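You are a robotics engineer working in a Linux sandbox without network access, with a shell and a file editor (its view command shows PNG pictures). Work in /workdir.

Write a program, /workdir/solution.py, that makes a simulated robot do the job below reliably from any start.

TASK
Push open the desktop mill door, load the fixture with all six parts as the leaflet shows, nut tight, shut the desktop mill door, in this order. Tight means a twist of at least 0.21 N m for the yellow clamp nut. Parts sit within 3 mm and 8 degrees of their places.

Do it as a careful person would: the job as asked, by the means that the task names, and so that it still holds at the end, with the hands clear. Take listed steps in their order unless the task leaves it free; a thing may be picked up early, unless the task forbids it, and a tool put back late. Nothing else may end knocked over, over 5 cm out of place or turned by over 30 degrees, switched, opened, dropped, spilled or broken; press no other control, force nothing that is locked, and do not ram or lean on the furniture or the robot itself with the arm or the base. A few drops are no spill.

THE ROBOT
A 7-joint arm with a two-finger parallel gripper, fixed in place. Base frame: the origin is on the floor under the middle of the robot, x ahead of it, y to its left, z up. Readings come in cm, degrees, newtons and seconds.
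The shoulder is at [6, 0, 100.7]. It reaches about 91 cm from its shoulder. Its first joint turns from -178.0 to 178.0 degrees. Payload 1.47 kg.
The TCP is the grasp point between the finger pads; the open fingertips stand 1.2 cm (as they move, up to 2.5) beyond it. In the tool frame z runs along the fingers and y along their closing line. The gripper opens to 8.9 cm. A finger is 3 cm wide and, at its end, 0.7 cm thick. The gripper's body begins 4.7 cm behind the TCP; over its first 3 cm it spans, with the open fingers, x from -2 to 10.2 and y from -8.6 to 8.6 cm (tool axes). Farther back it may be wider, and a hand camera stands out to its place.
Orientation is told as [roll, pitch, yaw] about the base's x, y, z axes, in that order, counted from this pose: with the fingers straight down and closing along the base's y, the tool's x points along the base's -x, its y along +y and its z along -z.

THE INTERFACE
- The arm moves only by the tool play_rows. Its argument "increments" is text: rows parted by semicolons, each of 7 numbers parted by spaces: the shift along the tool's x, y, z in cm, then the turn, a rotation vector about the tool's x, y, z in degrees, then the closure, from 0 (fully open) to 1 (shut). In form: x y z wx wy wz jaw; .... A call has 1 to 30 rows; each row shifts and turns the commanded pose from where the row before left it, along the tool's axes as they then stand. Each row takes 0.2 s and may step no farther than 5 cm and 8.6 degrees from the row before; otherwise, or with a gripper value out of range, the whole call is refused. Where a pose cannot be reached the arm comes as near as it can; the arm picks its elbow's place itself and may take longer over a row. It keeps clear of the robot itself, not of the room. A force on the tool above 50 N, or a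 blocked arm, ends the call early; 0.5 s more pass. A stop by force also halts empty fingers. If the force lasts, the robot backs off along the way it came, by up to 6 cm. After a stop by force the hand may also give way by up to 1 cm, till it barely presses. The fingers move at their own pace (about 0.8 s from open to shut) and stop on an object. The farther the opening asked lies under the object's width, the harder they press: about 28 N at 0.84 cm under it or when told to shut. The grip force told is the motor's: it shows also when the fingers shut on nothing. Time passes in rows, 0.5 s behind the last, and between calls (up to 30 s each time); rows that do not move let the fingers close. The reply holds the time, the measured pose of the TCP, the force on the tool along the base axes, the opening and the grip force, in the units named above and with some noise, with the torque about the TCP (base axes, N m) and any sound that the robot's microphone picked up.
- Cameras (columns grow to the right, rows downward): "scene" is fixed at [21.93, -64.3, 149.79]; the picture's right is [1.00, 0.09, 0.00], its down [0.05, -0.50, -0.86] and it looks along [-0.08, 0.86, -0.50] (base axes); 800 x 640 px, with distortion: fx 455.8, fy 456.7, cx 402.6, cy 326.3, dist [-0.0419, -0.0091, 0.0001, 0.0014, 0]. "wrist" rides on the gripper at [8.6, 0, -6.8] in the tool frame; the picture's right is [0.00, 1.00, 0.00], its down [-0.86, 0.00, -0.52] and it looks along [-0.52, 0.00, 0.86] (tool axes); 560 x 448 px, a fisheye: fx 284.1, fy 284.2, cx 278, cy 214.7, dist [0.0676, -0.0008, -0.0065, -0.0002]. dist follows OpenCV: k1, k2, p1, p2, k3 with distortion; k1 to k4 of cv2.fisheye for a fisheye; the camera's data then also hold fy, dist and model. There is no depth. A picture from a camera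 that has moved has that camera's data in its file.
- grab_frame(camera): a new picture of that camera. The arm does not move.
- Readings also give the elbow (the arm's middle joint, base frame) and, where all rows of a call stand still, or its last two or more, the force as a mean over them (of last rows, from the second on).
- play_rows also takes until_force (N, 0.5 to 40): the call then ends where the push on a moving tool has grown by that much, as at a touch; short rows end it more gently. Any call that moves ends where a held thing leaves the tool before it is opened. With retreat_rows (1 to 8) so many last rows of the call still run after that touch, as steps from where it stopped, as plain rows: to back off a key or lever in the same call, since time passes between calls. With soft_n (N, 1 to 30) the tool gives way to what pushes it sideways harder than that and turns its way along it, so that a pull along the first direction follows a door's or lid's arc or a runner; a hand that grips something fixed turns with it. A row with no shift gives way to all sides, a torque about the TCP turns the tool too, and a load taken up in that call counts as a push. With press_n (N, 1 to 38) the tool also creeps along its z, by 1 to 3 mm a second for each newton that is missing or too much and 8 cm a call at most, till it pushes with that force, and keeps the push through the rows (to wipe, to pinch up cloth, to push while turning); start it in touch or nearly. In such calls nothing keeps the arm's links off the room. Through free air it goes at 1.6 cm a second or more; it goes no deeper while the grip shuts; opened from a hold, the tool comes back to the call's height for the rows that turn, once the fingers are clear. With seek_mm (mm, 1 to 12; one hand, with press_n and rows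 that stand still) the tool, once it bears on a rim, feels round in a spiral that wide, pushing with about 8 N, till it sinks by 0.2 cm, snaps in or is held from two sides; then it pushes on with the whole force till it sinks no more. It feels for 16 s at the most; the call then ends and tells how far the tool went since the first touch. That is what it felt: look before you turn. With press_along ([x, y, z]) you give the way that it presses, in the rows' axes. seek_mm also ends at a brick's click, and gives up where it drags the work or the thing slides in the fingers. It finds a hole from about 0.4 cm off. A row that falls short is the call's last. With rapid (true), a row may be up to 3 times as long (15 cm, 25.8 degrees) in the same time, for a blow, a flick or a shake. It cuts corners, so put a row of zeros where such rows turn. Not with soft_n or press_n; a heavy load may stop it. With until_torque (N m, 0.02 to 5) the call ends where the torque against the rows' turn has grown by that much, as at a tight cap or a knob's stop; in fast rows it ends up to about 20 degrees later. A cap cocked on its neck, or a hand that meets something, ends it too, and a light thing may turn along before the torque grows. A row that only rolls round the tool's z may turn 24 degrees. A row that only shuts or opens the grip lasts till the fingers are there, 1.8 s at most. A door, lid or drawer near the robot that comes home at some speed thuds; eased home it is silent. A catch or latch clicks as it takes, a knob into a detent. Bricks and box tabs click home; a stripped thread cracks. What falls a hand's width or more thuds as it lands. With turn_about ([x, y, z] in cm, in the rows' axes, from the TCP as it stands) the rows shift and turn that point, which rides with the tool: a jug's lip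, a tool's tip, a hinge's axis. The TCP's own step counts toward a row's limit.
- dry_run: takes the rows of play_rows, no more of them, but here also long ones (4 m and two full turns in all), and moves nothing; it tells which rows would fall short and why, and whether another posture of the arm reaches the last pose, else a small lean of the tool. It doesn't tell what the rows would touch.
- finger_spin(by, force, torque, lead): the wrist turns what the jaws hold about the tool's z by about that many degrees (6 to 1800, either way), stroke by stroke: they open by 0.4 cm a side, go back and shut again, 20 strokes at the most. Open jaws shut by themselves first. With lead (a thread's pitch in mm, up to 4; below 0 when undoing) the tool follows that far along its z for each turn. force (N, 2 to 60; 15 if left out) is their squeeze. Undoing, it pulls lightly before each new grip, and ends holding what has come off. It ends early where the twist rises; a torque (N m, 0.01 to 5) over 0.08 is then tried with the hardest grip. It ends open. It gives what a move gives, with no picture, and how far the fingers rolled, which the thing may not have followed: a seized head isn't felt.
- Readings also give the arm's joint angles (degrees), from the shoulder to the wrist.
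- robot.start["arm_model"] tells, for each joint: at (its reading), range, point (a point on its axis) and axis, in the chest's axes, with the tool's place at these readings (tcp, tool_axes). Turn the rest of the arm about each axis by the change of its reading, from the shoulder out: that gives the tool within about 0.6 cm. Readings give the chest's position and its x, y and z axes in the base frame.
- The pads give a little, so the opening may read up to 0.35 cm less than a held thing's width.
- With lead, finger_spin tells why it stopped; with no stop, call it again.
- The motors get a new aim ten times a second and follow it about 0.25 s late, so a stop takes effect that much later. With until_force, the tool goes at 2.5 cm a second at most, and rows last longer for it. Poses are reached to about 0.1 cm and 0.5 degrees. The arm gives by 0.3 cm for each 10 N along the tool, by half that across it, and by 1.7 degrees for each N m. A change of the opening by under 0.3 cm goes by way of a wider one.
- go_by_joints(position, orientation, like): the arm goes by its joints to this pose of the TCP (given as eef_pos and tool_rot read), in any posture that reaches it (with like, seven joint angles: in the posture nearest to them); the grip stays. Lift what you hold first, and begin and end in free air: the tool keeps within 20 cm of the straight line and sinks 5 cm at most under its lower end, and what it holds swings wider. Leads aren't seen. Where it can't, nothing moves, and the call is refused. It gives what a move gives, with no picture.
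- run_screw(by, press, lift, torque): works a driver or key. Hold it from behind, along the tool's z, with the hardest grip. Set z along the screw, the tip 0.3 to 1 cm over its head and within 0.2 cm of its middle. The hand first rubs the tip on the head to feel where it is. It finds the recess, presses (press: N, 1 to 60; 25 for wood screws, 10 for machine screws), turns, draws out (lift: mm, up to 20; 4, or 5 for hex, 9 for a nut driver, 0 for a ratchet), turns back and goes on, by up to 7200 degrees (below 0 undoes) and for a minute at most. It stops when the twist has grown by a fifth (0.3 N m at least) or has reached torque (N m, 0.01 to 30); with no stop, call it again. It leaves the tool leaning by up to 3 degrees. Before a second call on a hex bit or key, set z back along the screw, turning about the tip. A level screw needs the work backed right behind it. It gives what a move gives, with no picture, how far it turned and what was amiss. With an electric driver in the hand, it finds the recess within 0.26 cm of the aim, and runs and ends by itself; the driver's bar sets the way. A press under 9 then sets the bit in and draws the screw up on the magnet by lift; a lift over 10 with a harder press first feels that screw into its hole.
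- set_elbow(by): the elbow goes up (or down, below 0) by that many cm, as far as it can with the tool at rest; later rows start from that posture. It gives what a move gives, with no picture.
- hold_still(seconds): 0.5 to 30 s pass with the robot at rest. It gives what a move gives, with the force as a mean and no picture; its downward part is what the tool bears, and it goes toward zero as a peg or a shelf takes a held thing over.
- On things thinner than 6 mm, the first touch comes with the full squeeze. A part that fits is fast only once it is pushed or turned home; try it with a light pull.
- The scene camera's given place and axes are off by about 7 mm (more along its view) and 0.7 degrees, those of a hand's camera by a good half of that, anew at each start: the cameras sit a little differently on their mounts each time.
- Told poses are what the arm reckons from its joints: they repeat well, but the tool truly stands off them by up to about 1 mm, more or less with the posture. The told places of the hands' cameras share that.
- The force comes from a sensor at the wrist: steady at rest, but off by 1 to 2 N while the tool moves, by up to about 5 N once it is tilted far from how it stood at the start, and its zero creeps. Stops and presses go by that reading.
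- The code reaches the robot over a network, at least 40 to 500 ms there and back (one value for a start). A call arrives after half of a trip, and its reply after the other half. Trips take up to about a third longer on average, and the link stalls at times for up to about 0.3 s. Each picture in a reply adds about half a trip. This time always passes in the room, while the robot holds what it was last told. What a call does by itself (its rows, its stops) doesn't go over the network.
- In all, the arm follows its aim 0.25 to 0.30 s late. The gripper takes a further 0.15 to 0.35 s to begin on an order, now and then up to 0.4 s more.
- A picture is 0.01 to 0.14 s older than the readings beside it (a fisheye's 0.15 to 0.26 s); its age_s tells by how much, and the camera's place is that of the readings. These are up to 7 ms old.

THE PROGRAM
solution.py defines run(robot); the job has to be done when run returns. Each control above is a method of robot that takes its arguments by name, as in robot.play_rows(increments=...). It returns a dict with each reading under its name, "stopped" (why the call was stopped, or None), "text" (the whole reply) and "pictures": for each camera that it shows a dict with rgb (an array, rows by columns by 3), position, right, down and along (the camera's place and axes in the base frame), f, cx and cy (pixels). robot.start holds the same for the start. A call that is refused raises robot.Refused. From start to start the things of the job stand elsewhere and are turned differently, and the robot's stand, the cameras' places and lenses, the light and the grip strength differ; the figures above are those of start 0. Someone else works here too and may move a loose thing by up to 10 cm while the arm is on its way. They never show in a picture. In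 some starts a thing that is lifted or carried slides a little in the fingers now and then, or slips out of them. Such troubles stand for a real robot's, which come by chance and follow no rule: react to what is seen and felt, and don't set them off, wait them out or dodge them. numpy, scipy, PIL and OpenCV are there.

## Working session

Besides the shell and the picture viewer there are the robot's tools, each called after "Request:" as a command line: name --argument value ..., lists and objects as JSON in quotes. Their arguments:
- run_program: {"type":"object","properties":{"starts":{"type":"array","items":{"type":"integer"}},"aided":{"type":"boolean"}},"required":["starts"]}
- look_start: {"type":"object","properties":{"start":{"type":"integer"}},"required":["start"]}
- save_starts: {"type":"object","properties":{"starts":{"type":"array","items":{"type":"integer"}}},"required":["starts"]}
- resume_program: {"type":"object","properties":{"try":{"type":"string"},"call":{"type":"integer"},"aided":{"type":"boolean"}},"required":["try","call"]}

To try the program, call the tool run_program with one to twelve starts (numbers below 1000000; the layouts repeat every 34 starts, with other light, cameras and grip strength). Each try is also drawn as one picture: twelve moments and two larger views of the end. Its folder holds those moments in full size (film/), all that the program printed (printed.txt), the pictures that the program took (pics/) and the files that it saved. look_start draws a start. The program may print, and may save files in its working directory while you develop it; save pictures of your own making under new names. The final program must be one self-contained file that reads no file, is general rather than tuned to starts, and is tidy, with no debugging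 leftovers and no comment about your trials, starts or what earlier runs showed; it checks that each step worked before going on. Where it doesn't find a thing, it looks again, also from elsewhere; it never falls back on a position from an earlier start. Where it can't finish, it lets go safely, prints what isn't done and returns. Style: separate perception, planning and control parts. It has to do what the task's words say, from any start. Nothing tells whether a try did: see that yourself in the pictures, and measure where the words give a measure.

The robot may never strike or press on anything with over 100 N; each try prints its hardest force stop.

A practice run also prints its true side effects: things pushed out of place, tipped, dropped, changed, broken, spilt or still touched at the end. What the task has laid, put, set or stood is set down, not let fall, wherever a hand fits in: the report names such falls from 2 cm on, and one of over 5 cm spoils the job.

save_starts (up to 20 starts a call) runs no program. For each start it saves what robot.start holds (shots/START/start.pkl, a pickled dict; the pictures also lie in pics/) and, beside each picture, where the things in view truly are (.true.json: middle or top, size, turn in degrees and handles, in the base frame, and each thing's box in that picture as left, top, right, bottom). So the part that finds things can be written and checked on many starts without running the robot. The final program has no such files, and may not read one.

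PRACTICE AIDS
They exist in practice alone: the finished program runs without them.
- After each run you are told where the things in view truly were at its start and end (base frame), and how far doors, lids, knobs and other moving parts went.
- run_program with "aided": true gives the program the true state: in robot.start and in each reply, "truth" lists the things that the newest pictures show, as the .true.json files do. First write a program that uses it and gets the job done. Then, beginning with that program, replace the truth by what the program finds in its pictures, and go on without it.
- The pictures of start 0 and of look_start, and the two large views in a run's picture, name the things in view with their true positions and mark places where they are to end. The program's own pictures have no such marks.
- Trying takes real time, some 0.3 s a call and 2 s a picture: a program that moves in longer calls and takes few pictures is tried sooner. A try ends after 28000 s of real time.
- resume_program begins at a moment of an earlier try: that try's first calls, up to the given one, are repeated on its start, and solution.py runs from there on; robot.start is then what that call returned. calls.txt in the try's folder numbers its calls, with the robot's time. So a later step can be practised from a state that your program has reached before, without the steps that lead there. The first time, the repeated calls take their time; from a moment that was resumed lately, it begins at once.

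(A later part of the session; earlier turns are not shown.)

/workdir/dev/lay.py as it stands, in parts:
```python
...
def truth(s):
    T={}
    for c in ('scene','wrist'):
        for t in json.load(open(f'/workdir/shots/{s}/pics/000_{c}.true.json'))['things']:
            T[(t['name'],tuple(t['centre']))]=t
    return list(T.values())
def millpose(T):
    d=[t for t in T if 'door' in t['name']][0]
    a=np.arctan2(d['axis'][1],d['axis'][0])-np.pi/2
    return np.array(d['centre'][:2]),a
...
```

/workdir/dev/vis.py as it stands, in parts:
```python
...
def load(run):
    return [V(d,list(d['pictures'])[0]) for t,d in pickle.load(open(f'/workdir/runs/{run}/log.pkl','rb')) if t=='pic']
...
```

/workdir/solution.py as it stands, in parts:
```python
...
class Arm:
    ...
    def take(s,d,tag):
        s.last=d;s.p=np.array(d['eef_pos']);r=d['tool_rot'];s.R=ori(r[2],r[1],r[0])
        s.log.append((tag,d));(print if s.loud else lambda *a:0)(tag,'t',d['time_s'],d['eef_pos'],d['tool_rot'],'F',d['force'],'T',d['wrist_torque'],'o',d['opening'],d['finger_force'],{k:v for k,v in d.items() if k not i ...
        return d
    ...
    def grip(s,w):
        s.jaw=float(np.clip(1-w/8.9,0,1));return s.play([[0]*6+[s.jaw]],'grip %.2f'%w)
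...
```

View /workdir/dev/a.png

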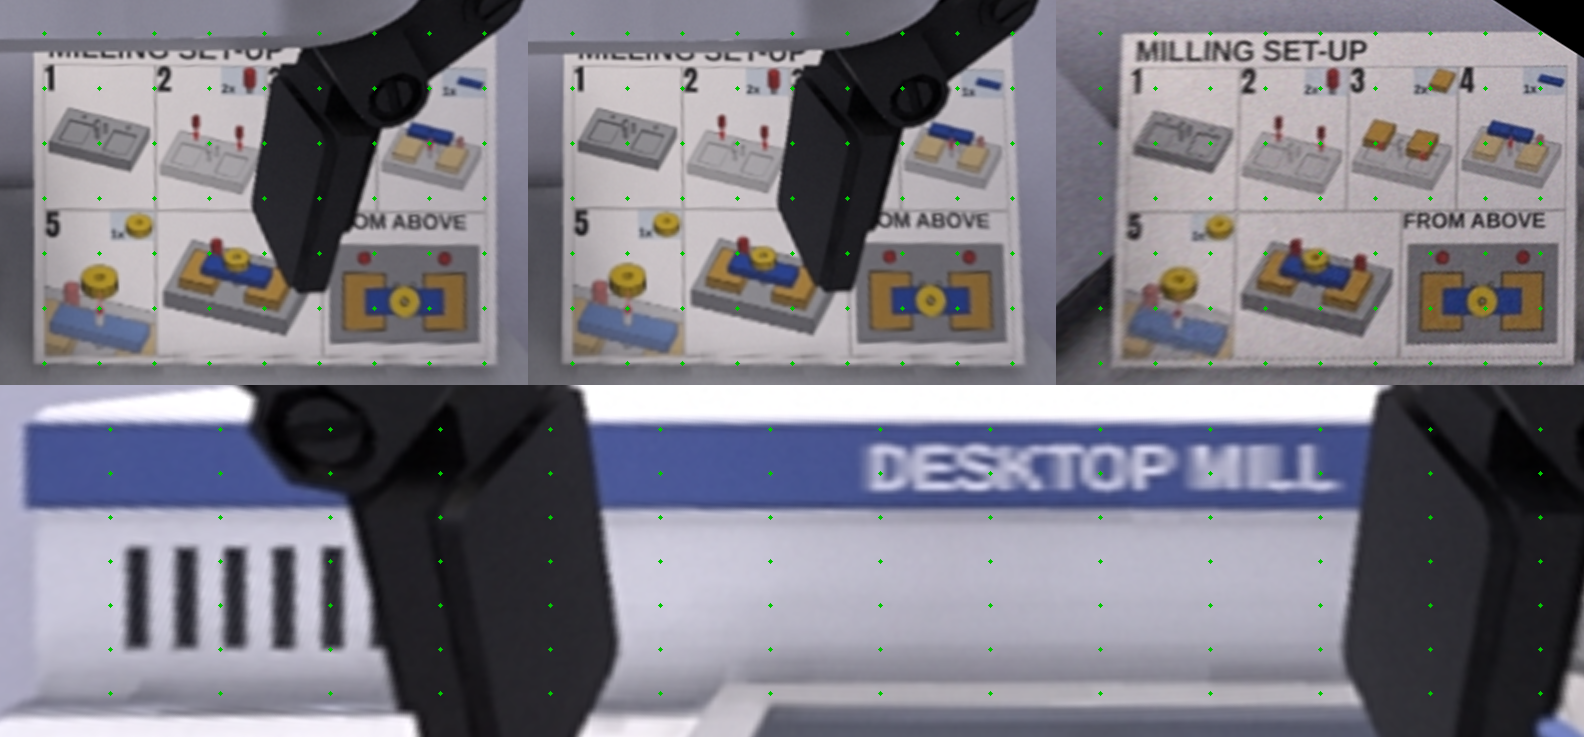

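View /workdir/dev/b.png

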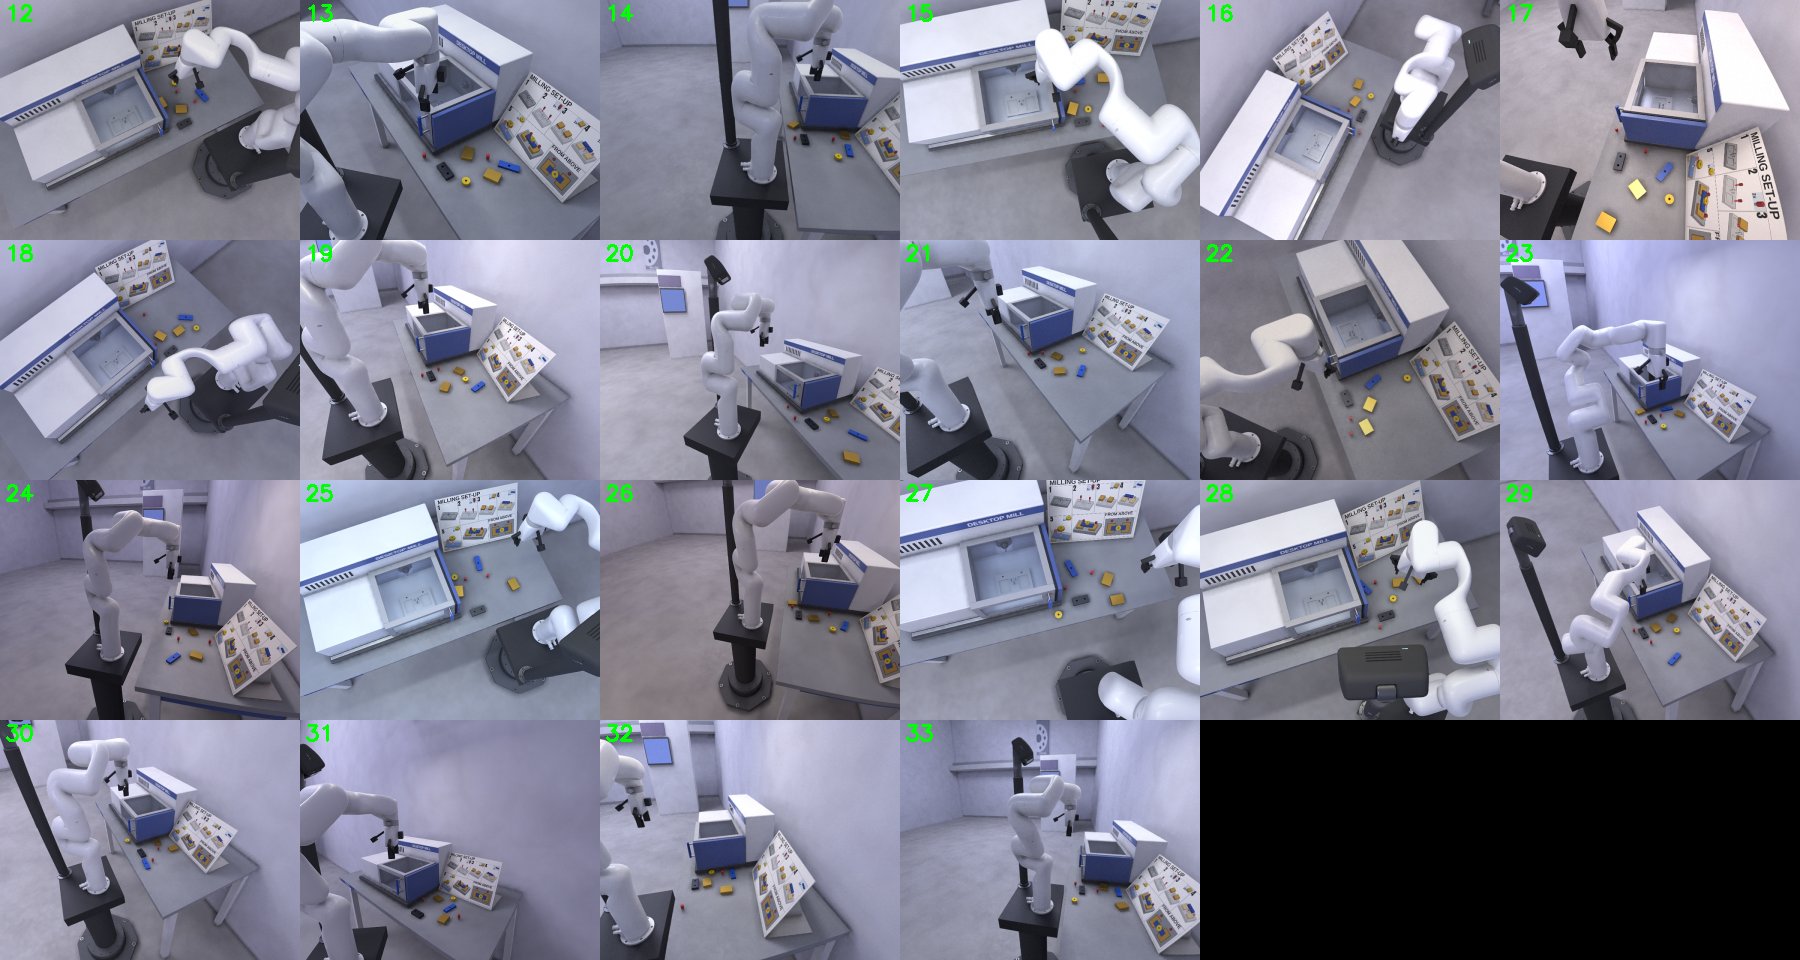

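```bash
cd /workdir; mkdir -p dev/src; cat > dev/src/1_model.py <<'E'
"""Open the desktop mill, load and clamp its fixture as the leaflet shows, and shut the mill.

Lengths are in cm and angles in degrees. Poses are 4 x 4 matrices, in the base frame unless said
otherwise. The file has five parts: model, perception, planning, control and the job itself.
"""
import heapq
import itertools
from collections import namedtuple

import cv2
import numpy as np
from scipy import ndimage
from scipy.spatial.transform import Rotation

# ======================================================================================
# Model: geometry, and the shapes of the hand, the mill and the parts
# ======================================================================================

UP = np.array([0.0, 0.0, 1.0])
FINGERS_DOWN = np.diag([-1.0, 1.0, -1.0])
Box = namedtuple("Box", "pose half")


class Trouble(Exception):
    """A step did not work; it may be tried again."""


def make_pose(position=(0, 0, 0), rotation=np.eye(3)):
    pose = np.eye(4)
    pose[:3, :3], pose[:3, 3] = rotation, position
    return pose


def turn(vector):
    return Rotation.from_rotvec(vector, degrees=True).as_matrix()


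def turn_vector(rotation):
    return Rotation.from_matrix(rotation).as_rotvec(degrees=True)


def flat_pose(x, y, z, yaw=0.0):
    return make_pose((x, y, z), turn(UP * yaw))


def shifted(pose, shift):
    return make_pose(pose[:3, 3] + shift, pose[:3, :3])


def inverse(pose):
    return np.linalg.inv(pose)


def apply(pose, points):
    return np.asarray(points, float) @ pose[:3, :3].T + pose[:3, 3]


def length(vectors):
    return np.linalg.norm(vectors, axis=-1)


def unit(vectors):
    return vectors / np.maximum(length(vectors), 1e-12)[..., None]


def heading(vector):
    return np.degrees(np.arctan2(vector[..., 1], vector[..., 0]))


def wrap(angle):
    return (angle + 180.0) % 360.0 - 180.0


def angle_between(a, b):
    return np.degrees(np.arccos(np.clip(a @ b, -1.0, 1.0)))


def make_box(x0, x1, y0, y1, z0, z1):
    low, high = np.array([x0, y0, z0], float), np.array([x1, y1, z1], float)
    return Box(make_pose((low + high) / 2), np.abs(high - low) / 2)


def placed(pose, boxes):
    return [Box(pose @ box.pose, box.half) for box in boxes]


def corners(box):
    return apply(box.pose, np.array(list(itertools.product((-1, 1), repeat=3))) * box.half)


def surface_points(box, spacing):
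    axes = [np.linspace(-h, h, int(np.ceil(2 * h / spacing)) + 1) for h in box.half]
    grid = np.stack(np.meshgrid(*axes), -1).reshape(-1, 3)
    return apply(box.pose, grid[(np.abs(grid) > box.half - 1e-6).any(1)])


def ring(radius, z, count=28):
    angles = np.arange(count) * 2 * np.pi / count
    return np.c_[radius * np.cos(angles), radius * np.sin(angles), np.full(count, z)]


def box_distance(points, box):
    """Distance of points from a box; below zero inside it."""
    out = np.abs((points - box.pose[:3, 3]) @ box.pose[:3, :3]) - box.half
    deepest = np.maximum(np.maximum(out[..., 0], out[..., 1]), out[..., 2])
    np.maximum(out, 0.0, out=out)
    return np.sqrt(np.einsum("...i,...i", out, out)) + np.minimum(deepest, 0.0)


def hidden(eye, points, boxes):
    """Whether any of the boxes lies between the eye and each point."""
    blocked = np.zeros(len(points), bool)
    for box in boxes:
        origin = (eye - box.pose[:3, 3]) @ box.pose[:3, :3]
        rays = (points - eye) @ box.pose[:3, :3] + 1e-12
        a, b = (-box.half - origin) / rays, (box.half - origin) / rays
        enter, leave = np.minimum(a, b).max(1), np.maximum(a, b).min(1)
        blocked |= (enter < leave) & (enter < 0.98) & (leave > 0)
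    return blocked


# The hand, in the tool frame.
FULL_OPENING = 8.88
FINGER_HALF_WIDTH = 1.5
FINGER_THICKNESS = 0.735


def fingertip(opening):
    """How far the fingertips stand beyond the TCP; their links swing forward as they close."""
    return np.sqrt(5.5 ** 2 - (3.55 - (FULL_OPENING - opening) / 2) ** 2) - 3.05


def finger_boxes(opening):
    tip, inner = fingertip(opening), opening / 2
    return [make_box(-FINGER_HALF_WIDTH, FINGER_HALF_WIDTH, side * inner, side * (inner + thick),
                     tip - back, tip - front)
            for side in (1, -1) for thick, front, back in ((FINGER_THICKNESS, 0, 1.7), (1.25, 1.7, 4.0))]


def body_boxes(opening):
    tip, inner = fingertip(opening), opening / 2
    links = [make_box(-wide, wide, side * inner, side * (inner + thick), tip - back, tip - front)
             for side in (1, -1)
             for wide, thick, front, back in ((1.5, 2.4, 4.0, 6.0), (1.2, 5.4 - 0.14 * opening, 5.6, 9.6))]
    camera = Box(make_pose((9.4, 0, -8.6), turn((0, -31, 0))), np.array([1.6, 1.6, 1.3]))
    return links + [camera, make_box(-2.2, 2.2, -5.1, 5.1, -7.7, -4.7),
                    make_box(-3.4, 3.4, -5.0, 5.0, -12.0, -7.7), make_box(-3.8, 3.8, -4.6, 4.6, -18.0, -12.0),
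                    make_box(-5.7, -3.2, -1.9, 1.9, -12.8, -8.0)]


# The mill, in its own frame: the origin is on the table under the fixture's stud, x runs into the
# mill and y the way the door opens.
TABLE_HEIGHT = 74.0
TABLE_FRONT = -23.0
PLATE_TOP = 5.9
STUD_TOP = 10.0
DOOR_TRAVEL = 31.0
HANDLE = np.array([-15.1, -12.7, 14.0])
HANDLE_RADIUS, HANDLE_HALF_LENGTH = 0.6, 5.0
PIN_HOLES = np.array([[4.6, 4.3, PLATE_TOP], [4.6, -4.3, PLATE_TOP]])
PIN_HOLE_RADIUS = 0.43
TABLE = make_box(-150, 150, -150, 150, -10, 0)
MILL_FLOOR = make_box(-11.8, 17.6, -18.2, 16.0, 0, 3.5)
PLATE = make_box(-4.4, 5.9, -7.9, 7.9, 0, PLATE_TOP)
SIDE_WALL = make_box(-11.8, 17.6, -18.3, -16.5, 3.0, 20.6)
MILL_BODY = [
    SIDE_WALL,
    make_box(-13.6, 36.0, -18.4, 49.0, 0, 3.0),  # plinth
    make_box(-11.8, 17.6, 14.0, 49.0, 0, 20.7),  # cabinet that the door slides over
    make_box(17.4, 36.0, -18.3, 49.0, 0, 33.0),  # rear housing
    make_box(12.8, 17.6, -3.0, 3.0, 10.7, 16.7),  # spindle
]
STUD = make_box(-0.4, 0.4, -0.4, 0.4, PLATE_TOP, STUD_TOP)
PEGS = make_box(1.5, 2.1, -1.25, 1.25, PLATE_TOP, 8.2)
DOOR = make_box(-11.8, 17.6, -16.4, 16.6, 3.0, 20.7)
DOOR_HANDLE = make_box(-15.7, -11.8, -13.3, -12.1, 9.0, 19.0)
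PIN_HOLDER = make_box(-15.0, -11.4, -31.2, -23.8, 0, 1.6)

# The leaflet's frame is on the table under the middle of its lower edge; the sheet leans back in it.
SHEET = make_pose((0, 0, 0.4), turn((0, -61, 0)))
LEAFLET = placed(SHEET, [make_box(0, 30, -21, 21, -3, 0)])


class Kind:
    """A kind of part: a coloured box or cylinder round the origin, perhaps on a thinner foot."""

    def __init__(self, name, colour, half, foot=0.0, foot_radius=0.0, finger_lift=0.25):
        self.name, self.colour, self.half = name, colour, np.array(half)
        self.foot, self.foot_radius, self.round = foot, foot_radius, foot > 0
        self.finger_lift = finger_lift  # the fingertips stay this far above the body's underside
        self.boxes = [Box(np.eye(4), self.half)]
        if self.round:
            self.body = np.vstack([ring(half[0], half[2]), ring(half[0], -half[2])])
            self.solid = np.vstack([self.body, ring(foot_radius, -half[2] - foot)])
            self.boxes.append(make_box(*(-foot_radius, foot_radius) * 2, -half[2] - foot, -half[2]))
        else:
            self.body = self.solid = corners(self.boxes[0])

    def depth(self, rotation):
        """How far the part reaches below its origin."""
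        return -(self.solid @ rotation[2]).min()

    def rests(self):
        """The rotations in which it can lie on a flat surface, the upright one first."""
        return [turn(v) for v in ((0, 0, 0), (0, 90, 0), (180, 0, 0) if self.round else (90, 0, 0))]

    def lean(self, pose):
        """Its angle from upright; a box is upright either way up."""
        angle = angle_between(pose[:3, 2], UP)
        return angle if self.round else min(angle, 180 - angle)


PIN = Kind("stop pin", "red", (0.7, 0.7, 1.0), foot=1.2, foot_radius=0.4)
BLANK = Kind("brass blank", "yellow", (3.0, 2.2, 0.9), finger_lift=0.6)
BAR = Kind("clamp bar", "blue", (1.4, 4.2, 0.6), finger_lift=0.22)
NUT = Kind("clamp nut", "yellow", (1.62, 1.62, 0.6), foot=0.6, foot_radius=0.9, finger_lift=-0.2)
KINDS = (PIN, BLANK, BAR, NUT)

# The places in the leaflet's order. entry: the height over the place at which a part meets its hole,
# pocket or stud. slack: how far over the place it may be let go, where the fingers fit no deeper.
Seat = namedtuple("Seat", "name kind place entry slack")
SEATS = (
    Seat("left stop pin", PIN, (4.6, 4.3, 6.9), 1.2, 0.5),
    Seat("right stop pin", PIN, (4.6, -4.3, 6.9), 1.2, 0.5),
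    Seat("left blank", BLANK, (0, 4.3, 6.4), 0.4, 0.1),
    Seat("right blank", BLANK, (0, -4.3, 6.4), 0.4, 0.1),
    Seat("clamp bar", BAR, (0, 0, 7.9), 2.7, 0.9),
    Seat("clamp nut", NUT, (0, 0, 10.4), 0.8, 0.0),
)
NUT_HOME = 9.7


class Part:
    def __init__(self, kind, pose):
        self.kind, self.pose = kind, pose

    @property
    def position(self):
        return self.pose[:3, 3]

    def boxes(self):
        return placed(self.pose, self.kind.boxes)


class Scene:
    """What is known of the workplace."""

    def __init__(self):
        self.mill = None
        self.leaflet = None
        self.door = 0.0
        self.loose = []
        self.seated = {}

    @property
    def yaw(self):
        return heading(self.mill[:3, 0])

    def point(self, *place):
        return apply(self.mill, place)

    def local(self, point):
        return apply(inverse(self.mill), point)

    def seat_pose(self, seat):
        return self.mill @ make_pose(seat.place)

    def supports(self):
        """The boxes that a loose part may lie on."""
        blanks = [part.boxes()[0] for part in self.seated.values() if not part.kind.round]
        return placed(self.mill, [TABLE, MILL_FLOOR, PLATE, PIN_HOLDER]) + blanks

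    def walls(self):
        """The boxes that are big enough to hide a part."""
        door = placed(self.mill @ make_pose((0, self.door, 0)), [DOOR])
        leaflet = [] if self.leaflet is None else placed(self.leaflet, LEAFLET)
        return placed(self.mill, MILL_BODY) + door + leaflet

    def obstacles(self, without=None, handle=True):
        boxes = self.walls() + placed(self.mill, [TABLE, MILL_FLOOR, PLATE, PIN_HOLDER, STUD, PEGS])
        if handle:
            boxes += placed(self.mill @ make_pose((0, self.door, 0)), [DOOR_HANDLE])
        parts = self.loose + list(self.seated.values())
        return boxes + [box for part in parts if part is not without for box in part.boxes()]


E
cat > dev/src/2_perception.py <<'E'
# ======================================================================================
# Perception: from pictures to poses
# ======================================================================================

Fit = namedtuple("Fit", "pose quality views")
COLOUR_FLOOR = {"red": 0.22, "yellow": 0.16, "blue": 0.3}
COLOUR_EDGE_INSET = 0.4  # px by which a colour's edge lies inside the true outline
EDGE_NOISE = 0.5  # px


class View:
    """One picture, with its camera's pose and lens and the boxes of the hand that stand in it."""

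    def __init__(self, picture, camera=None, tool=None, opening=FULL_OPENING):
        self.camera = told_camera(picture) if camera is None else camera
        self.tool, self.opening = tool, opening
        self.hand = [] if tool is None else placed(tool, hand_shadow(opening))
        self.focal = np.array([picture["f"], picture.get("fy", picture["f"])])
        self.centre = np.array([picture["cx"], picture["cy"]])
        self.fisheye = picture.get("model") == "fisheye"
        self.dist = np.r_[picture.get("dist", []), np.zeros(5)][:5]
        rgb = np.asarray(picture["rgb"], np.float32)
        self.size = np.array(rgb.shape[1::-1])
        greys = rgb[::4, ::4].reshape(-1, 3)
        greys = np.vstack([greys[(greys.min(1) > 40) & (greys.max(1) < 245)], np.ones((1, 3), np.float32)])
        tints = greys / greys.mean(1, keepdims=True)
        rgb = rgb / np.median(tints[np.ptp(tints, axis=1) < 0.35], axis=0)
        red, green, blue = np.moveaxis(rgb, 2, 0)
        self.brightness = rgb.max(2)
        self.chroma = {"red": red - green - 1.5 * np.maximum(green - blue, 0),
                       "yellow": np.minimum(red, green) - blue, "blue": blue - red}
        self.purity = {name: cv2.GaussianBlur(chroma / (rgb.mean(2) + 20), (0, 0), 0.6)
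                       for name, chroma in self.chroma.items()}

    @property
    def eye(self):
        return self.camera[:3, 3]

    def mask(self, colour):
        return self.purity[colour] > COLOUR_FLOOR[colour]

    def project(self, points):
        local = (points - self.eye) @ self.camera[:3, :3]
        k = self.dist
        if self.fisheye:
            radius = length(local[..., :2]) + 1e-12
            angle = np.minimum(np.arctan2(radius, local[..., 2]), 1.6)
            bent = angle * np.polyval([k[3], k[2], k[1], k[0], 1], angle ** 2)
            flat = local[..., :2] * (bent / radius)[..., None]
        else:
            depth = np.maximum(local[..., 2], length(local[..., :2]) / 1.6 + 1e-9)
            x, y = local[..., 0] / depth, local[..., 1] / depth
            r2 = x * x + y * y
            radial = np.polyval([k[4], k[1], k[0], 1], r2)
            flat = np.stack([x * radial + 2 * k[2] * x * y + k[3] * (r2 + 2 * x * x),
                             y * radial + 2 * k[3] * x * y + k[2] * (r2 + 2 * y * y)], -1)
        return flat * self.focal + self.centre

    def on_level(self, pixels, z):
        """The points at height z that these pixels show."""
        flat = ((np.asarray(pixels, float) - self.centre) / self.focal).reshape(-1, 1, 2)
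        if self.fisheye:
            flat = cv2.fisheye.undistortPoints(flat, np.eye(3), self.dist[:4])
        else:
            flat = cv2.undistortPoints(flat, np.eye(3), self.dist)
        rays = np.c_[flat[:, 0], np.ones(len(flat))] @ self.camera[:3, :3].T
        return self.eye + rays * ((z - self.eye[2]) / np.minimum(rays[:, 2], -1e-3))[:, None]

    def shows(self, points, boxes=(), border=4):
        pixels = self.project(points)
        inside = ((pixels > border) & (pixels < self.size - 1 - border)).all(1)
        if self.fisheye:
            inside &= length((pixels - self.centre) / self.focal) < 1.1
        return inside & ~hidden(self.eye, points, self.hand + list(boxes))


def told_camera(picture):
    axes = np.c_[picture["right"], picture["down"], picture["along"]]
    return make_pose(picture["position"], Rotation.from_matrix(axes).as_matrix())


def hand_shadow(opening):
    """The boxes of the hand that its own camera sees."""
    fingers = [Box(box.pose, box.half + (0.12, 0.0, 0.12)) for box in finger_boxes(opening + 0.2)]
    return fingers + body_boxes(opening)[:4] + [make_box(-2.2, 2.2, -5.1, 5.1, -7.7, -4.7)]


def sample(image, pixels):
    return ndimage.map_coordinates(image, [pixels[..., 1], pixels[..., 0]], order=1, output=float)


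def find_edges(image, pixels, normals, reach, least):
    """Where the image falls most steeply along each normal: the offsets, and which are clear edges."""
    steps = np.arange(-reach - 2, reach + 2.01, 0.25)
    profiles = sample(image, pixels[:, None] + steps[:, None] * normals[:, None])
    slope = -4 * ndimage.gaussian_filter1d(profiles, 3, axis=1, order=1, mode="nearest")
    peak = slope[:, 8:-8].argmax(1) + 8
    before, at, after = (slope[np.arange(len(peak)), peak + i] for i in (-1, 0, 1))
    between = 0.125 * (before - after) / np.minimum(before - 2 * at + after, -1e-9)
    return steps[peak] + np.clip(between, -0.25, 0.25), (at > least) & (at >= before) & (at >= after)


def colour_edges(colour):
    """An edge finder for the rim of a coloured thing."""
    def finder(view, pixels, normals, reach):
        rough, found = find_edges(np.minimum(view.purity[colour], 0.9), pixels, normals, reach, 0.04)
        fine, sharp = find_edges(view.chroma[colour], pixels + rough[:, None] * normals, normals, 1.25, 2.0)
        return rough + np.where(sharp, fine + COLOUR_EDGE_INSET, 0.0), found
    return finder


def dark_edges(view, pixels, normals, reach):
    """An edge finder for the rim of a dark thing."""
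    return find_edges(-view.brightness, pixels, normals, reach, 5.0)


def silhouette(view, vertices):
    """Points on the outline of a convex body, with the directions along it and out of it."""
    middle = vertices.mean(0)
    ahead = unit(middle - view.eye)
    across = unit(np.cross(view.camera[:3, 1], ahead))
    rays = vertices - view.eye
    flat = np.c_[rays @ across, rays @ np.cross(ahead, across)] / np.maximum(rays @ ahead, 0.1)[:, None]
    flat *= view.focal[0]
    hull = cv2.convexHull(flat.astype(np.float32), returnPoints=False).ravel()
    ends = np.roll(hull, -1)
    sides = length(flat[ends] - flat[hull])
    run = np.r_[0, np.cumsum(sides)]
    count = int(np.clip(run[-1] / 3, 24, 120))
    at = (np.arange(count) + 0.5) * run[-1] / count
    side = np.searchsorted(run, at) - 1
    along = vertices[ends[side]] - vertices[hull[side]]
    points = vertices[hull[side]] + along * ((at - run[side]) / sides[side])[:, None]
    return points, along, points - middle


def body_outline(bodies, boxes=()):
    """The outline of convex bodies, as far as the hand and the boxes leave it in view."""
    def outline(view, pose):
        pieces = [silhouette(view, apply(pose, body)) for body in bodies]
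        points, along, outward = (np.vstack(piece) for piece in zip(*pieces))
        seen = view.shows(points, boxes)
        seen &= seen.mean() > 0.35
        return points[seen], along[seen], outward[seen]
    return outline


def fit_pose(views, outline, finder, start, spread, reaches, axes=np.eye(3)):
    """Moves a pose until its outline lies on the pictures' edges.

    spread: how far it may be from the start, along and about the axes. reaches: how many pixels
    each round searches. The quality is the share of the outline that ends up on an edge.
    """
    spread, change, pose = np.array(spread, float), np.zeros(6), start
    shares = []
    for reach in reaches:
        normal_matrix, gradient = np.diag(spread ** -2), -change / spread ** 2
        shares = []
        for view in views:
            points, along, outward = outline(view, pose)
            if not len(points):
                continue
            pixels = view.project(points)
            slopes = np.stack([view.project(points + 1e-3 * axis) - pixels for axis in np.eye(3)], -1) * 1e3
            normals = unit(np.einsum("nij,nj->ni", slopes, along))[:, ::-1] * (1, -1)
            normals *= np.sign(np.einsum("ni,nij,nj->n", normals, slopes, outward))[:, None]
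            offsets, found = finder(view, pixels, normals, reach)
            shares.append(np.mean(found & (np.abs(offsets) < 1.5)))
            pull = np.einsum("ni,nij->nj", normals, slopes)
            jacobian = np.c_[pull @ axes, np.radians(np.cross(points - pose[:3, 3], pull) @ axes)]
            weights = found / (1 + (3 * offsets / reach) ** 2) / EDGE_NOISE ** 2
            normal_matrix += jacobian.T @ (jacobian * weights[:, None])
            gradient += jacobian.T @ (weights * offsets)
        change += np.linalg.solve(normal_matrix, gradient)
        pose = make_pose(start[:3, 3] + axes @ change[:3], turn(axes @ change[3:]) @ start[:3, :3])
    return Fit(pose, np.mean(shares) if shares else 0.0, len(shares))


# ---- The hand camera's mount, from the fingers' edges


def finger_outline(view, pose):
    tip, inner = fingertip(view.opening) - 0.06, view.opening / 2 + 0.01
    edges = (((1.5, inner + 0.28, tip), (1.5, inner + 0.55, tip), (0, 0, 1)),
             ((1.5, inner + 0.725, tip - 0.25), (1.5, inner + 0.725, tip - 1.4), (0, 1, 0)),
             ((1.0, inner, tip), (-1.0, inner, tip), (0, -1, 1)),
             ((-1.45, inner, tip - 0.6), (-1.45, inner, tip - 3.0), (-1, -1, 0)))
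    edges = np.array([np.array(edge) * (1, side, 1) for side in (1, -1) for edge in edges])
    points = np.vstack([np.linspace(a, b, 6) for a, b, _ in edges])
    along, outward = np.repeat(edges[:, 1] - edges[:, 0], 6, 0), np.repeat(edges[:, 2], 6, 0)
    hand = view.tool @ pose
    return apply(hand, points), along @ hand[:3, :3].T, outward @ hand[:3, :3].T


def fit_fingers(views):
    """Where the fingers appear to be in the tool frame; the camera's mount is off by the inverse."""
    steps = np.arange(-1.8, 1.81, 0.15)
    shifts = np.stack(np.meshgrid(steps, steps, steps), -1).reshape(-1, 3)
    scores = np.zeros(len(shifts))
    for view in views:
        points, _, outward = (array[1::3] for array in finger_outline(view, np.eye(4)))
        points = points + (shifts @ view.tool[:3, :3].T)[:, None]
        image = np.log(view.brightness + 5)
        contrast = (sample(image, view.project(points + 0.12 * outward))
                    - sample(image, view.project(points - 0.12 * outward)))
        scores += np.clip(contrast, -0.6, 0.6).mean(1)
    start = make_pose(shifts[scores.argmax()])
    return fit_pose(views, finger_outline, dark_edges, start, [0.5] * 3 + [0.12] * 3, (4, 3, 2, 2))


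# ---- The mill, its handle and its fixture, and the leaflet


def marks(colour, weight, xs, ys, zs):
    return [(colour, weight, np.array(point, float)) for point in itertools.product(xs, ys, zs)]


def mill_marks():
    """Points of the mill that are blue (weight over zero) and points next to them that are not."""
    along_wall, along_band = np.arange(-10, 17, 3.7), np.arange(-16, 48, 4.5)
    return (marks("blue", 0.6, along_wall, [-18.3], [5, 12, 18.5]) + marks("blue", 1, along_wall, [-17.6], [20.6])
            + marks("blue", 1, [17.6], along_band, [30.3]) + marks("blue", 1, [-15.1], [-12.7], [12, 18.5])
            + marks("blue", -0.8, along_wall, [-13.5], [20.6]) + marks("blue", -0.6, along_wall, [-20], [0])
            + marks("blue", -0.8, [-15, 21], [-18.3], [5, 12, 18.5])
            + marks("blue", -0.5, [17.6], along_band, [23]) + marks("blue", -0.5, [21], along_band, [33]))


def leaflet_marks():
    """Points of the leaflet's drawings that are coloured, and points between them that are not."""
    yellow = ((12.5, 11.5), (7.7, 15), (8.6, 6.3), (6.6, -0.1), (9.5, 2.5), (4, -8.3), (7.2, -8.3),
              (4, -17.3), (7.2, -17.3), (5.6, -12.7), (20.9, -3.5), (20, -7.5))
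    blue = ((3.3, 17), (2.7, 13), (8.6, 4.4), (7.6, 0.8), (5.6, -10.2), (5.6, -15.3), (20.9, -15.2))
    plain = ((12.5, 16), (7.7, 11), (4, 4), (4, -4), (12.5, -4), (10, -12.7), (12.5, -17), (17, 15), (17, 3))
    spots = ([("yellow", 1, s) for s in yellow] + [("blue", 1, s) for s in blue]
             + [(colour, -1, s) for s in plain for colour in ("yellow", "blue")])
    return [(colour, weight, apply(SHEET, (*spot, 0))) for colour, weight, spot in spots]


def match_marks(views, pattern, centre, span, step, yaws):
    """The upright pose near a centre at which a pattern of marks agrees best with the pictures."""
    inner = int(span / step)
    margin = int(max(length(point[:2]) for _, _, point in pattern) / step) + 2
    offsets = np.arange(-inner - margin, inner + margin + 1) * step
    grid = centre + np.stack(np.meshgrid(offsets, offsets, [0.0], indexing="ij"), -1)[:, :, 0]
    layers = {(colour, z): sum(sample(view.mask(colour).astype(np.float32), view.project(grid + z * UP))
                               for view in views)
              for colour, z in {(colour, point[2]) for colour, _, point in pattern}}
    best = Fit(None, -np.inf, len(views))
    for yaw in yaws:
        score, rotation = 0.0, turn(UP * yaw)
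        for colour, weight, point in pattern:
            i, j = np.rint((rotation @ point)[:2] / step).astype(int) + margin
            score = score + weight * layers[colour, point[2]][i:i + 2 * inner + 1, j:j + 2 * inner + 1]
        score /= len(views) * sum(max(weight, 0) for _, weight, _ in pattern)
        if score.max() > best.quality:
            i, j = np.unravel_index(score.argmax(), score.shape)
            best = Fit(make_pose(grid[i + margin, j + margin], rotation), score.max(), len(views))
    return best


def search_mill(views):
    rough = match_marks(views, mill_marks(), UP * TABLE_HEIGHT, 90, 1.5, np.arange(0, 360, 4)).pose
    return match_marks(views, mill_marks(), rough[:3, 3], 4, 0.5, heading(rough[:3, 0]) + np.arange(-5, 5.1))


def handle_body():
    return np.vstack([ring(HANDLE_RADIUS, z, 16) for z in (-HANDLE_HALF_LENGTH, HANDLE_HALF_LENGTH)])


def fit_mill(views, scene):
    """The mill's pose from the outlines of its blue wall and its handle."""
    bodies = [corners(SIDE_WALL), handle_body() + HANDLE + (0, scene.door, 0)]
    door = placed(scene.mill @ make_pose((1.5, scene.door + 1.5, 0)), [DOOR])
    return fit_pose(views, body_outline(bodies, door), colour_edges("blue"), scene.mill,
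                    (2, 2, 0.02, 1e-3, 1e-3, 3), (16, 12, 8, 5, 4, 3))


def measure_door(views, scene):
    """How far the door stands open, from where its handle is; None if the handle is not seen."""
    slides = np.arange(-1.5, DOOR_TRAVEL + 1.6, 0.1)
    axis = HANDLE + np.linspace(-4, 4, 9)[:, None] * UP + slides[:, None, None] * (0, 1, 0)
    scores = []
    for view in views:
        blue = view.mask("blue").astype(np.float32)
        shares = [sample(blue, view.project(apply(scene.mill, axis + (0, side, 0)))).mean(1)
                  for side in (0, -1.6, 1.6)]
        scores.append(shares[0] - (shares[1] + shares[2]) / 2)
    total = ndimage.gaussian_filter1d(np.sum(scores, 0), 4)
    best = total.argmax()
    return slides[best] if max(score[best] for score in scores) > 0.45 else None


def holes_outline(view, pose):
    rim = ring(PIN_HOLE_RADIUS, 0.0, 24)
    points = apply(pose, np.vstack([hole + rim for hole in PIN_HOLES]))
    outward = np.vstack([rim, rim]) @ pose[:3, :3].T
    seen = view.shows(points, placed(pose, [STUD, PEGS]))
    return points[seen], np.cross(UP, outward)[seen], outward[seen]


def fit_fixture(views, mill):
    """The mill's pose from the fixture's two dark pin holes."""
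    steps = np.arange(-1.5, 1.51, 0.1)
    guesses = np.array([mill @ flat_pose(x, y, 0, yaw) for x in steps for y in steps for yaw in (-2, 0, 2)])
    scores = np.zeros(len(guesses))
    for view, hole in itertools.product(views, PIN_HOLES):
        for radius, sign in ((0.25, -1), (0.7, 1)):
            points = np.einsum("gij,nj->gni", guesses[:, :3, :3], hole + ring(radius, 0.0, 8))
            levels = np.log(sample(view.brightness, view.project(points + guesses[:, None, :3, 3])) + 5)
            scores += sign * (levels.min(1) if sign > 0 else levels.mean(1))
    return fit_pose(views, holes_outline, dark_edges, guesses[scores.argmax()],
                    (0.5, 0.5, 0.3, 1e-3, 1e-3, 2), (4, 3, 2, 2))


def search_leaflet(views, scene):
    fit = match_marks(views, leaflet_marks(), scene.point(18, -45, 0), 22, 0.7, scene.yaw + np.arange(-36, 37, 3))
    return fit.pose if fit.quality * len(views) > 0.6 else None


# ---- The parts


def fit_part(views, kind, start, spread, reaches, boxes=(), axes=np.eye(3)):
    body = kind.solid if kind is NUT else kind.body
    return fit_pose(views, body_outline([body], boxes), colour_edges(kind.colour), start, spread, reaches, axes)


def blobs(view, colour):
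    """The pixels of each patch of a colour."""
    mask = cv2.morphologyEx(view.mask(colour).astype(np.uint8), cv2.MORPH_OPEN, np.ones((3, 3), np.uint8))
    count, labels, stats, _ = cv2.connectedComponentsWithStats(mask, connectivity=4)
    return [np.argwhere(labels == i)[:, ::-1] for i in range(1, count) if stats[i, cv2.CC_STAT_AREA] >= 30]


def resting_guesses(view, pixels, kind, scene):
    """The poses in which a resting part would make about this patch of the picture."""
    thinned = pixels[::len(pixels) // 300 + 1]
    for support, rest in itertools.product(scene.supports(), kind.rests()):
        top = support.pose[2, 3] + support.half[2]
        patch = view.on_level(thinned, top + kind.depth(rest))
        middle = patch.mean(0)
        foot = np.array([[middle[0], middle[1], top + 0.1]])
        if (box_distance(foot, support)[0] > 1.0 or min(box_distance(foot, b)[0] for b in scene.supports()) < 0
                or length(middle[:2]) > 110 or not view.shows(middle[None], scene.walls())[0]):
            continue
        poses = [make_pose(middle, turn(UP * yaw) @ rest) for yaw in range(0, 180, 12)]
        hull = cv2.convexHull(pixels.astype(np.float32))
        overlaps = []
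        for pose in poses[:1] if kind.round and abs(rest[2, 2]) > 0.5 else poses:
            shape = cv2.convexHull(view.project(apply(pose, kind.body)).astype(np.float32))
            shared = cv2.intersectConvexConvex(hull, shape)[0]
            overlaps.append(shared / (cv2.contourArea(hull) + cv2.contourArea(shape) - shared + 1e-9))
        if max(overlaps) > 0.55:
            yield poses[int(np.argmax(overlaps))]


def foot_contrast(views, pose):
    """How much darker or brighter than its surroundings the place of a pin's steel shank is."""
    total = 0.0
    for view in views:
        axis = apply(pose, [(0, 0, z) for z in (-1.5, -1.7, -1.9, -2.05)])
        if view.shows(axis).all() and not hidden(view.eye, axis[-1:], placed(pose, PIN.boxes[:1]))[0]:
            across = unit(np.cross(pose[:3, 2], axis[0] - view.eye))
            band = axis + np.linspace(-0.8, 0.8, 17)[:, None, None] * across
            profile = np.log(sample(view.brightness, view.project(band)).mean(1) + 5)
            total += np.abs(np.diff(profile)).sum() - abs(profile[-1] - profile[0])
    return total


def settle_ends(views, kind, pose):
    """A pin's head looks the same from both ends: point a lying one the way its shank is seen."""
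    if kind is not PIN or abs(kind.lean(pose) - 90) > 45:
        return pose
    return max((pose, pose @ make_pose(rotation=turn((180, 0, 0)))), key=lambda p: foot_contrast(views, p))


def explain_blob(views, view, pixels, colour, scene):
    """The part that makes this patch and agrees with the other views, or None."""
    best, best_score = None, 0.6
    for kind in (kind for kind in KINDS if kind.colour == colour):
        for guess in resting_guesses(view, pixels, kind, scene):
            for tilt, penalty in ((0.3, 0.0), (15.0, 0.12)):
                fit = fit_part(views, kind, guess, (1, 1, 0.03 + tilt / 30, tilt, tilt, 15), (6, 4, 3, 2, 2),
                               scene.walls())
                score = fit.quality - penalty - 0.08 * (kind.lean(fit.pose) > 45) - 0.15 * (fit.views < 2)
                if score > best_score:
                    best, best_score = Part(kind, settle_ends(views, kind, fit.pose)), score
                if fit.quality > 0.88:
                    break
    return best


def find_parts(views, scene):
    """The loose parts that the views show."""
    parts, seated = [], list(scene.seated.values())
    for view, colour in itertools.product(views, COLOUR_FLOOR):
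        for pixels in blobs(view, colour):
            far = view.on_level(pixels.mean(0), scene.mill[2, 3] - 1)
            known = [part for part in parts + seated if part.kind.colour == colour]
            if hidden(view.eye, far, [Box(part.pose, part.kind.half + 0.3) for part in known])[0]:
                continue
            part = explain_blob(views, view, pixels, colour, scene)
            if part and all(box_distance(part.position[None], k.boxes()[0])[0] > 0.3 for k in known):
                parts.append(part)
    return parts


def track_part(view, part, scene):
    """A closer measure of a resting part whose place is about known."""
    return fit_part([view], part.kind, part.pose, (0.6, 0.6, 0.01, 0.1, 0.1, 8), (16, 10, 5, 3, 2, 2), scene.walls())


def fit_held(view, kind, grip):
    """The pose of the held part in the tool frame; the pads leave it free in their own plane only."""
    def attempt(start, spread, reaches):
        fit = fit_part([view], kind, view.tool @ start, spread, reaches, axes=view.tool[:3, :3])
        return fit._replace(pose=inverse(view.tool) @ fit.pose)

    steady = attempt(grip, (0.15, 0.01, 0.015, 0.05, 0.3, 0.05), (5, 3, 2, 2))
    if steady.quality > 0.85 and length(steady.pose[:3, 3] - grip[:3, 3]) < 0.15:
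        return steady
    slid = [attempt(shifted(grip, (x, 0, z)), (0.3, 0.01, 0.3, 0.05, 5, 0.05), (14, 9, 5, 3, 2, 2))
            for x, z in ((0, 0), (0.4, 0.4), (-0.4, -0.4), (0.8, 0.8))]
    return max(slid + [steady], key=lambda fit: fit.quality)


E
cat > dev/build.sh <<'E'
#!/bin/bash
cd /workdir; cat dev/src/[1-5]_*.py > dev/sol.py; cp dev/sol.py solution.py
if [ -n "$1" ]; then cat dev/wrap.py >> solution.py; fi
if [ -n "$2" ]; then cat $2 >> solution.py; fi
E
chmod +x dev/build.sh; dev/build.sh
cat > dev/t1.py <<'E'
import sys,time,pickle;sys.path.insert(0,'/workdir/dev')
from sol import *
from lay import truth,millpose
np.set_printoptions(precision=2,suppress=True,linewidth=170)
def tool(d):return make_pose(d['eef_pos'],Rotation.from_euler('xyz',d['tool_rot'],degrees=True).as_matrix()@FINGERS_DOWN)
def truemill(T):
    o,a=millpose(T);a=np.round(np.degrees(a));return flat_pose(*o,74,a)@flat_pose(3,.5,0)
if __name__=='__main__':
  o=[]
  for s in range(34):
    d=pickle.load(open(f'/workdir/shots/{s}/start.pkl','rb'));t=time.time()
    f=search_mill([View(p) for p in d['pictures'].values()]);E=inverse(truemill(truth(s)))@f.pose
    o.append(f'{s}: q{f.quality:.2f} {E[:2,3]} {heading(E[:3,0]):.0f}')
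  print('; '.join(o),time.time()-t)
  for run,fi,pi,m in (('005_start0',[0,1,2,19,13,15],[0,1,2,19],'m0'),('010_start6',[5,8,9,15,16],[5,8,9,10],'m6')):
    L=pickle.load(open(f'/workdir/runs/{run}/log.pkl','rb'));d0=L[0][1];P=[d for t,d in L if t=='pic']
    mount=inverse(tool(d0))@told_camera(d0['pictures']['wrist'])
    mk=lambda d:View(d['pictures']['wrist'],tool(d)@mount,tool(d),d['opening'])
    t=time.time();f=fit_fingers([mk(P[i]) for i in fi]);mount=inverse(f.pose)@mount
    import vis
    print(run,f.quality,mount[:3,3]-vis.MP,turn_vector(mount[:3,:3]@vis.MR.T),np.load(f'/workdir/dev/{m}.npy')[:6],time.time()-t)
    Vs=[mk(P[i]) for i in pi];sc=Scene();sc.mill=search_mill(Vs).pose;TM=truemill(d0['truth'])
    print('door',measure_door(Vs,sc));f=fit_mill(Vs,sc);sc.mill=f.pose;E=inverse(TM)@f.pose;print('mill',f.quality,E[:3,3],heading(E[:3,0]))
    t=time.time();sc.leaflet=search_leaflet(Vs,sc);print('leaf',sc.leaflet[:3,3],heading(sc.leaflet[:3,0]),time.time()-t)
    for p in find_parts(Vs,sc):print('  ',p.kind.name,p.position,round(p.kind.lean(p.pose)),min((p.position[:2]-t['centre'][:2] for t in d0['truth']),key=length))
    print(time.time()-t)
    if m=='m0':
        P=[d for t,d in pickle.load(open(f'/workdir/runs/006_start0/log.pkl','rb')) if t=='pic']
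        for ids in ([3],[4,5],[7],[8],[10],[3,5,7,8]):
            f=fit_fixture([mk(P[i]) for i in ids],sc.mill);E=inverse(TM)@f.pose;print('fix',ids,f.quality,E[:3,3],heading(E[:3,0]).round(2))
E
export OMP_NUM_THREADS=1 OPENBLAS_NUM_THREADS=1; python3 dev/t1.py
```

```text
0: q0.47 [-0.2  0.5] 2; 1: q0.59 [-0.2  1. ] 0; 2: q0.64 [1.3 0.5] 1; 3: q0.54 [0.3 0. ] -1; 4: q0.60 [-1.2  1. ] 1; 5: q0.56 [-2.2 -0.5] 6; 6: q0.36 [-1.2  1. ] -1; 7: q0.52 [ 0.25 -0.22] -0; 8: q0.47 [1.3 0. ] 1; 9: q0.57 [-0.7  0.5] 0; 10: q0.74 [1.3 0. ] 1; 11: q0.62 [-2.7 -0.5] -2; 12: q0.66 [-0.7 -0.5] 2; 13: q0.59 [-0.03 -0.64] 1; 14: q0.62 [0.8 0. ] 1; 15: q0.41 [-1.2  0. ] 0; 16: q0.48 [-1.7  0.5] 0; 17: q0.66 [0.3 0.5] 1; 18: q0.39 [ 1.8 -1.5] 0; 19: q0.74 [-0.2 -0.5] 0; 20: q0.59 [-1.09 -0.15] -0; 21: q0.64 [1.8 1.5] 1; 22: q0.52 [-0.45 -0.36] -0; 23: q0.61 [-2.7  0.5] 2; 24: q0.55 [-0.7  1. ] 1; 25: q0.50 [-0.7  0.5] 0; 26: q0.72 [1.3 0. ] -1; 27: q0.62 [0.3 1. ] 1; 28: q0.60 [-1.09 -0.99] -0; 29: q0.78 [0.8 0.5] 0; 30: q0.56 [-2.2  0.5] 2; 31: q0.59 [-1.09  1.13] 2; 32: q0.55 [0.8 0.5] -1; 33: q0.48 [0.8 4. ] -2 0.35282087326049805
005_start0 0.12499999999999999 [-0.01 -0.05  0.07] [-0.11  0.11  0.04] [ 0.72 -0.16 -0.65  0.13  0.24 -0.57] 0.8565642833709717
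door 0.4000000000000017
mill 0.7095471903982542 [ 0.95  0.08 -0.06] -0.3700406031819874
leaf [59.86  4.26 73.94] -3.3700406031819874 0.12427282333374023
   stop pin [35.81 27.85 76.01] 0 [ 0.91 -0.05]
   stop pin [41.95 28.25 76.03] 0 [ 0.75 -0.15]
   clamp nut [30.59 11.04 74.47] 180 [0.79 0.14]
   brass blank [40.24 21.71 74.44] 1 [0.74 0.11]
   brass blank [51.77 26.69 74.29] 5 [0.87 0.09]
   clamp bar [51.25 15.26 74.24] 0 [0.55 0.06]
1.399860143661499
fix [3] 1.0 [ 0.74  0.1  -0.71] -0.77
fix [4, 5] 0.98 [ 0.67  0.04 -0.67] 0.07
fix [7] 1.0 [ 0.07 -0.78 -0.7 ] -0.57
fix [8] 1.0 [ 0.62 -0.48 -0.74] -0.66
fix [10] 0.9375 [ 0.1  -0.93 -0.5 ] -0.57
fix [3, 5, 7, 8] 0.44791666666666674 [0.04 0.01 0.05] -1.0
010_start6 0.825 [-0.53 -0.37 -0.01] [-0.05 -0.02  0.22] [-0.42 -0.23  0.13 -0.15  0.19 -0.19] 0.5077476501464844
door None
mill 0.13814777814777815 [-2.62 -5.69  0.02] 18.795296696957358
leaf [  6.81 -71.72  74.02] -80.20470330304263 0.12860870361328125
   stop pin [ 10.63 -55.09  76.24] 0 [-0.37  0.01]
   stop pin [ 31.65 -32.86  77.21] 12 [-0.55 -0.76]
2.558819055557251
```

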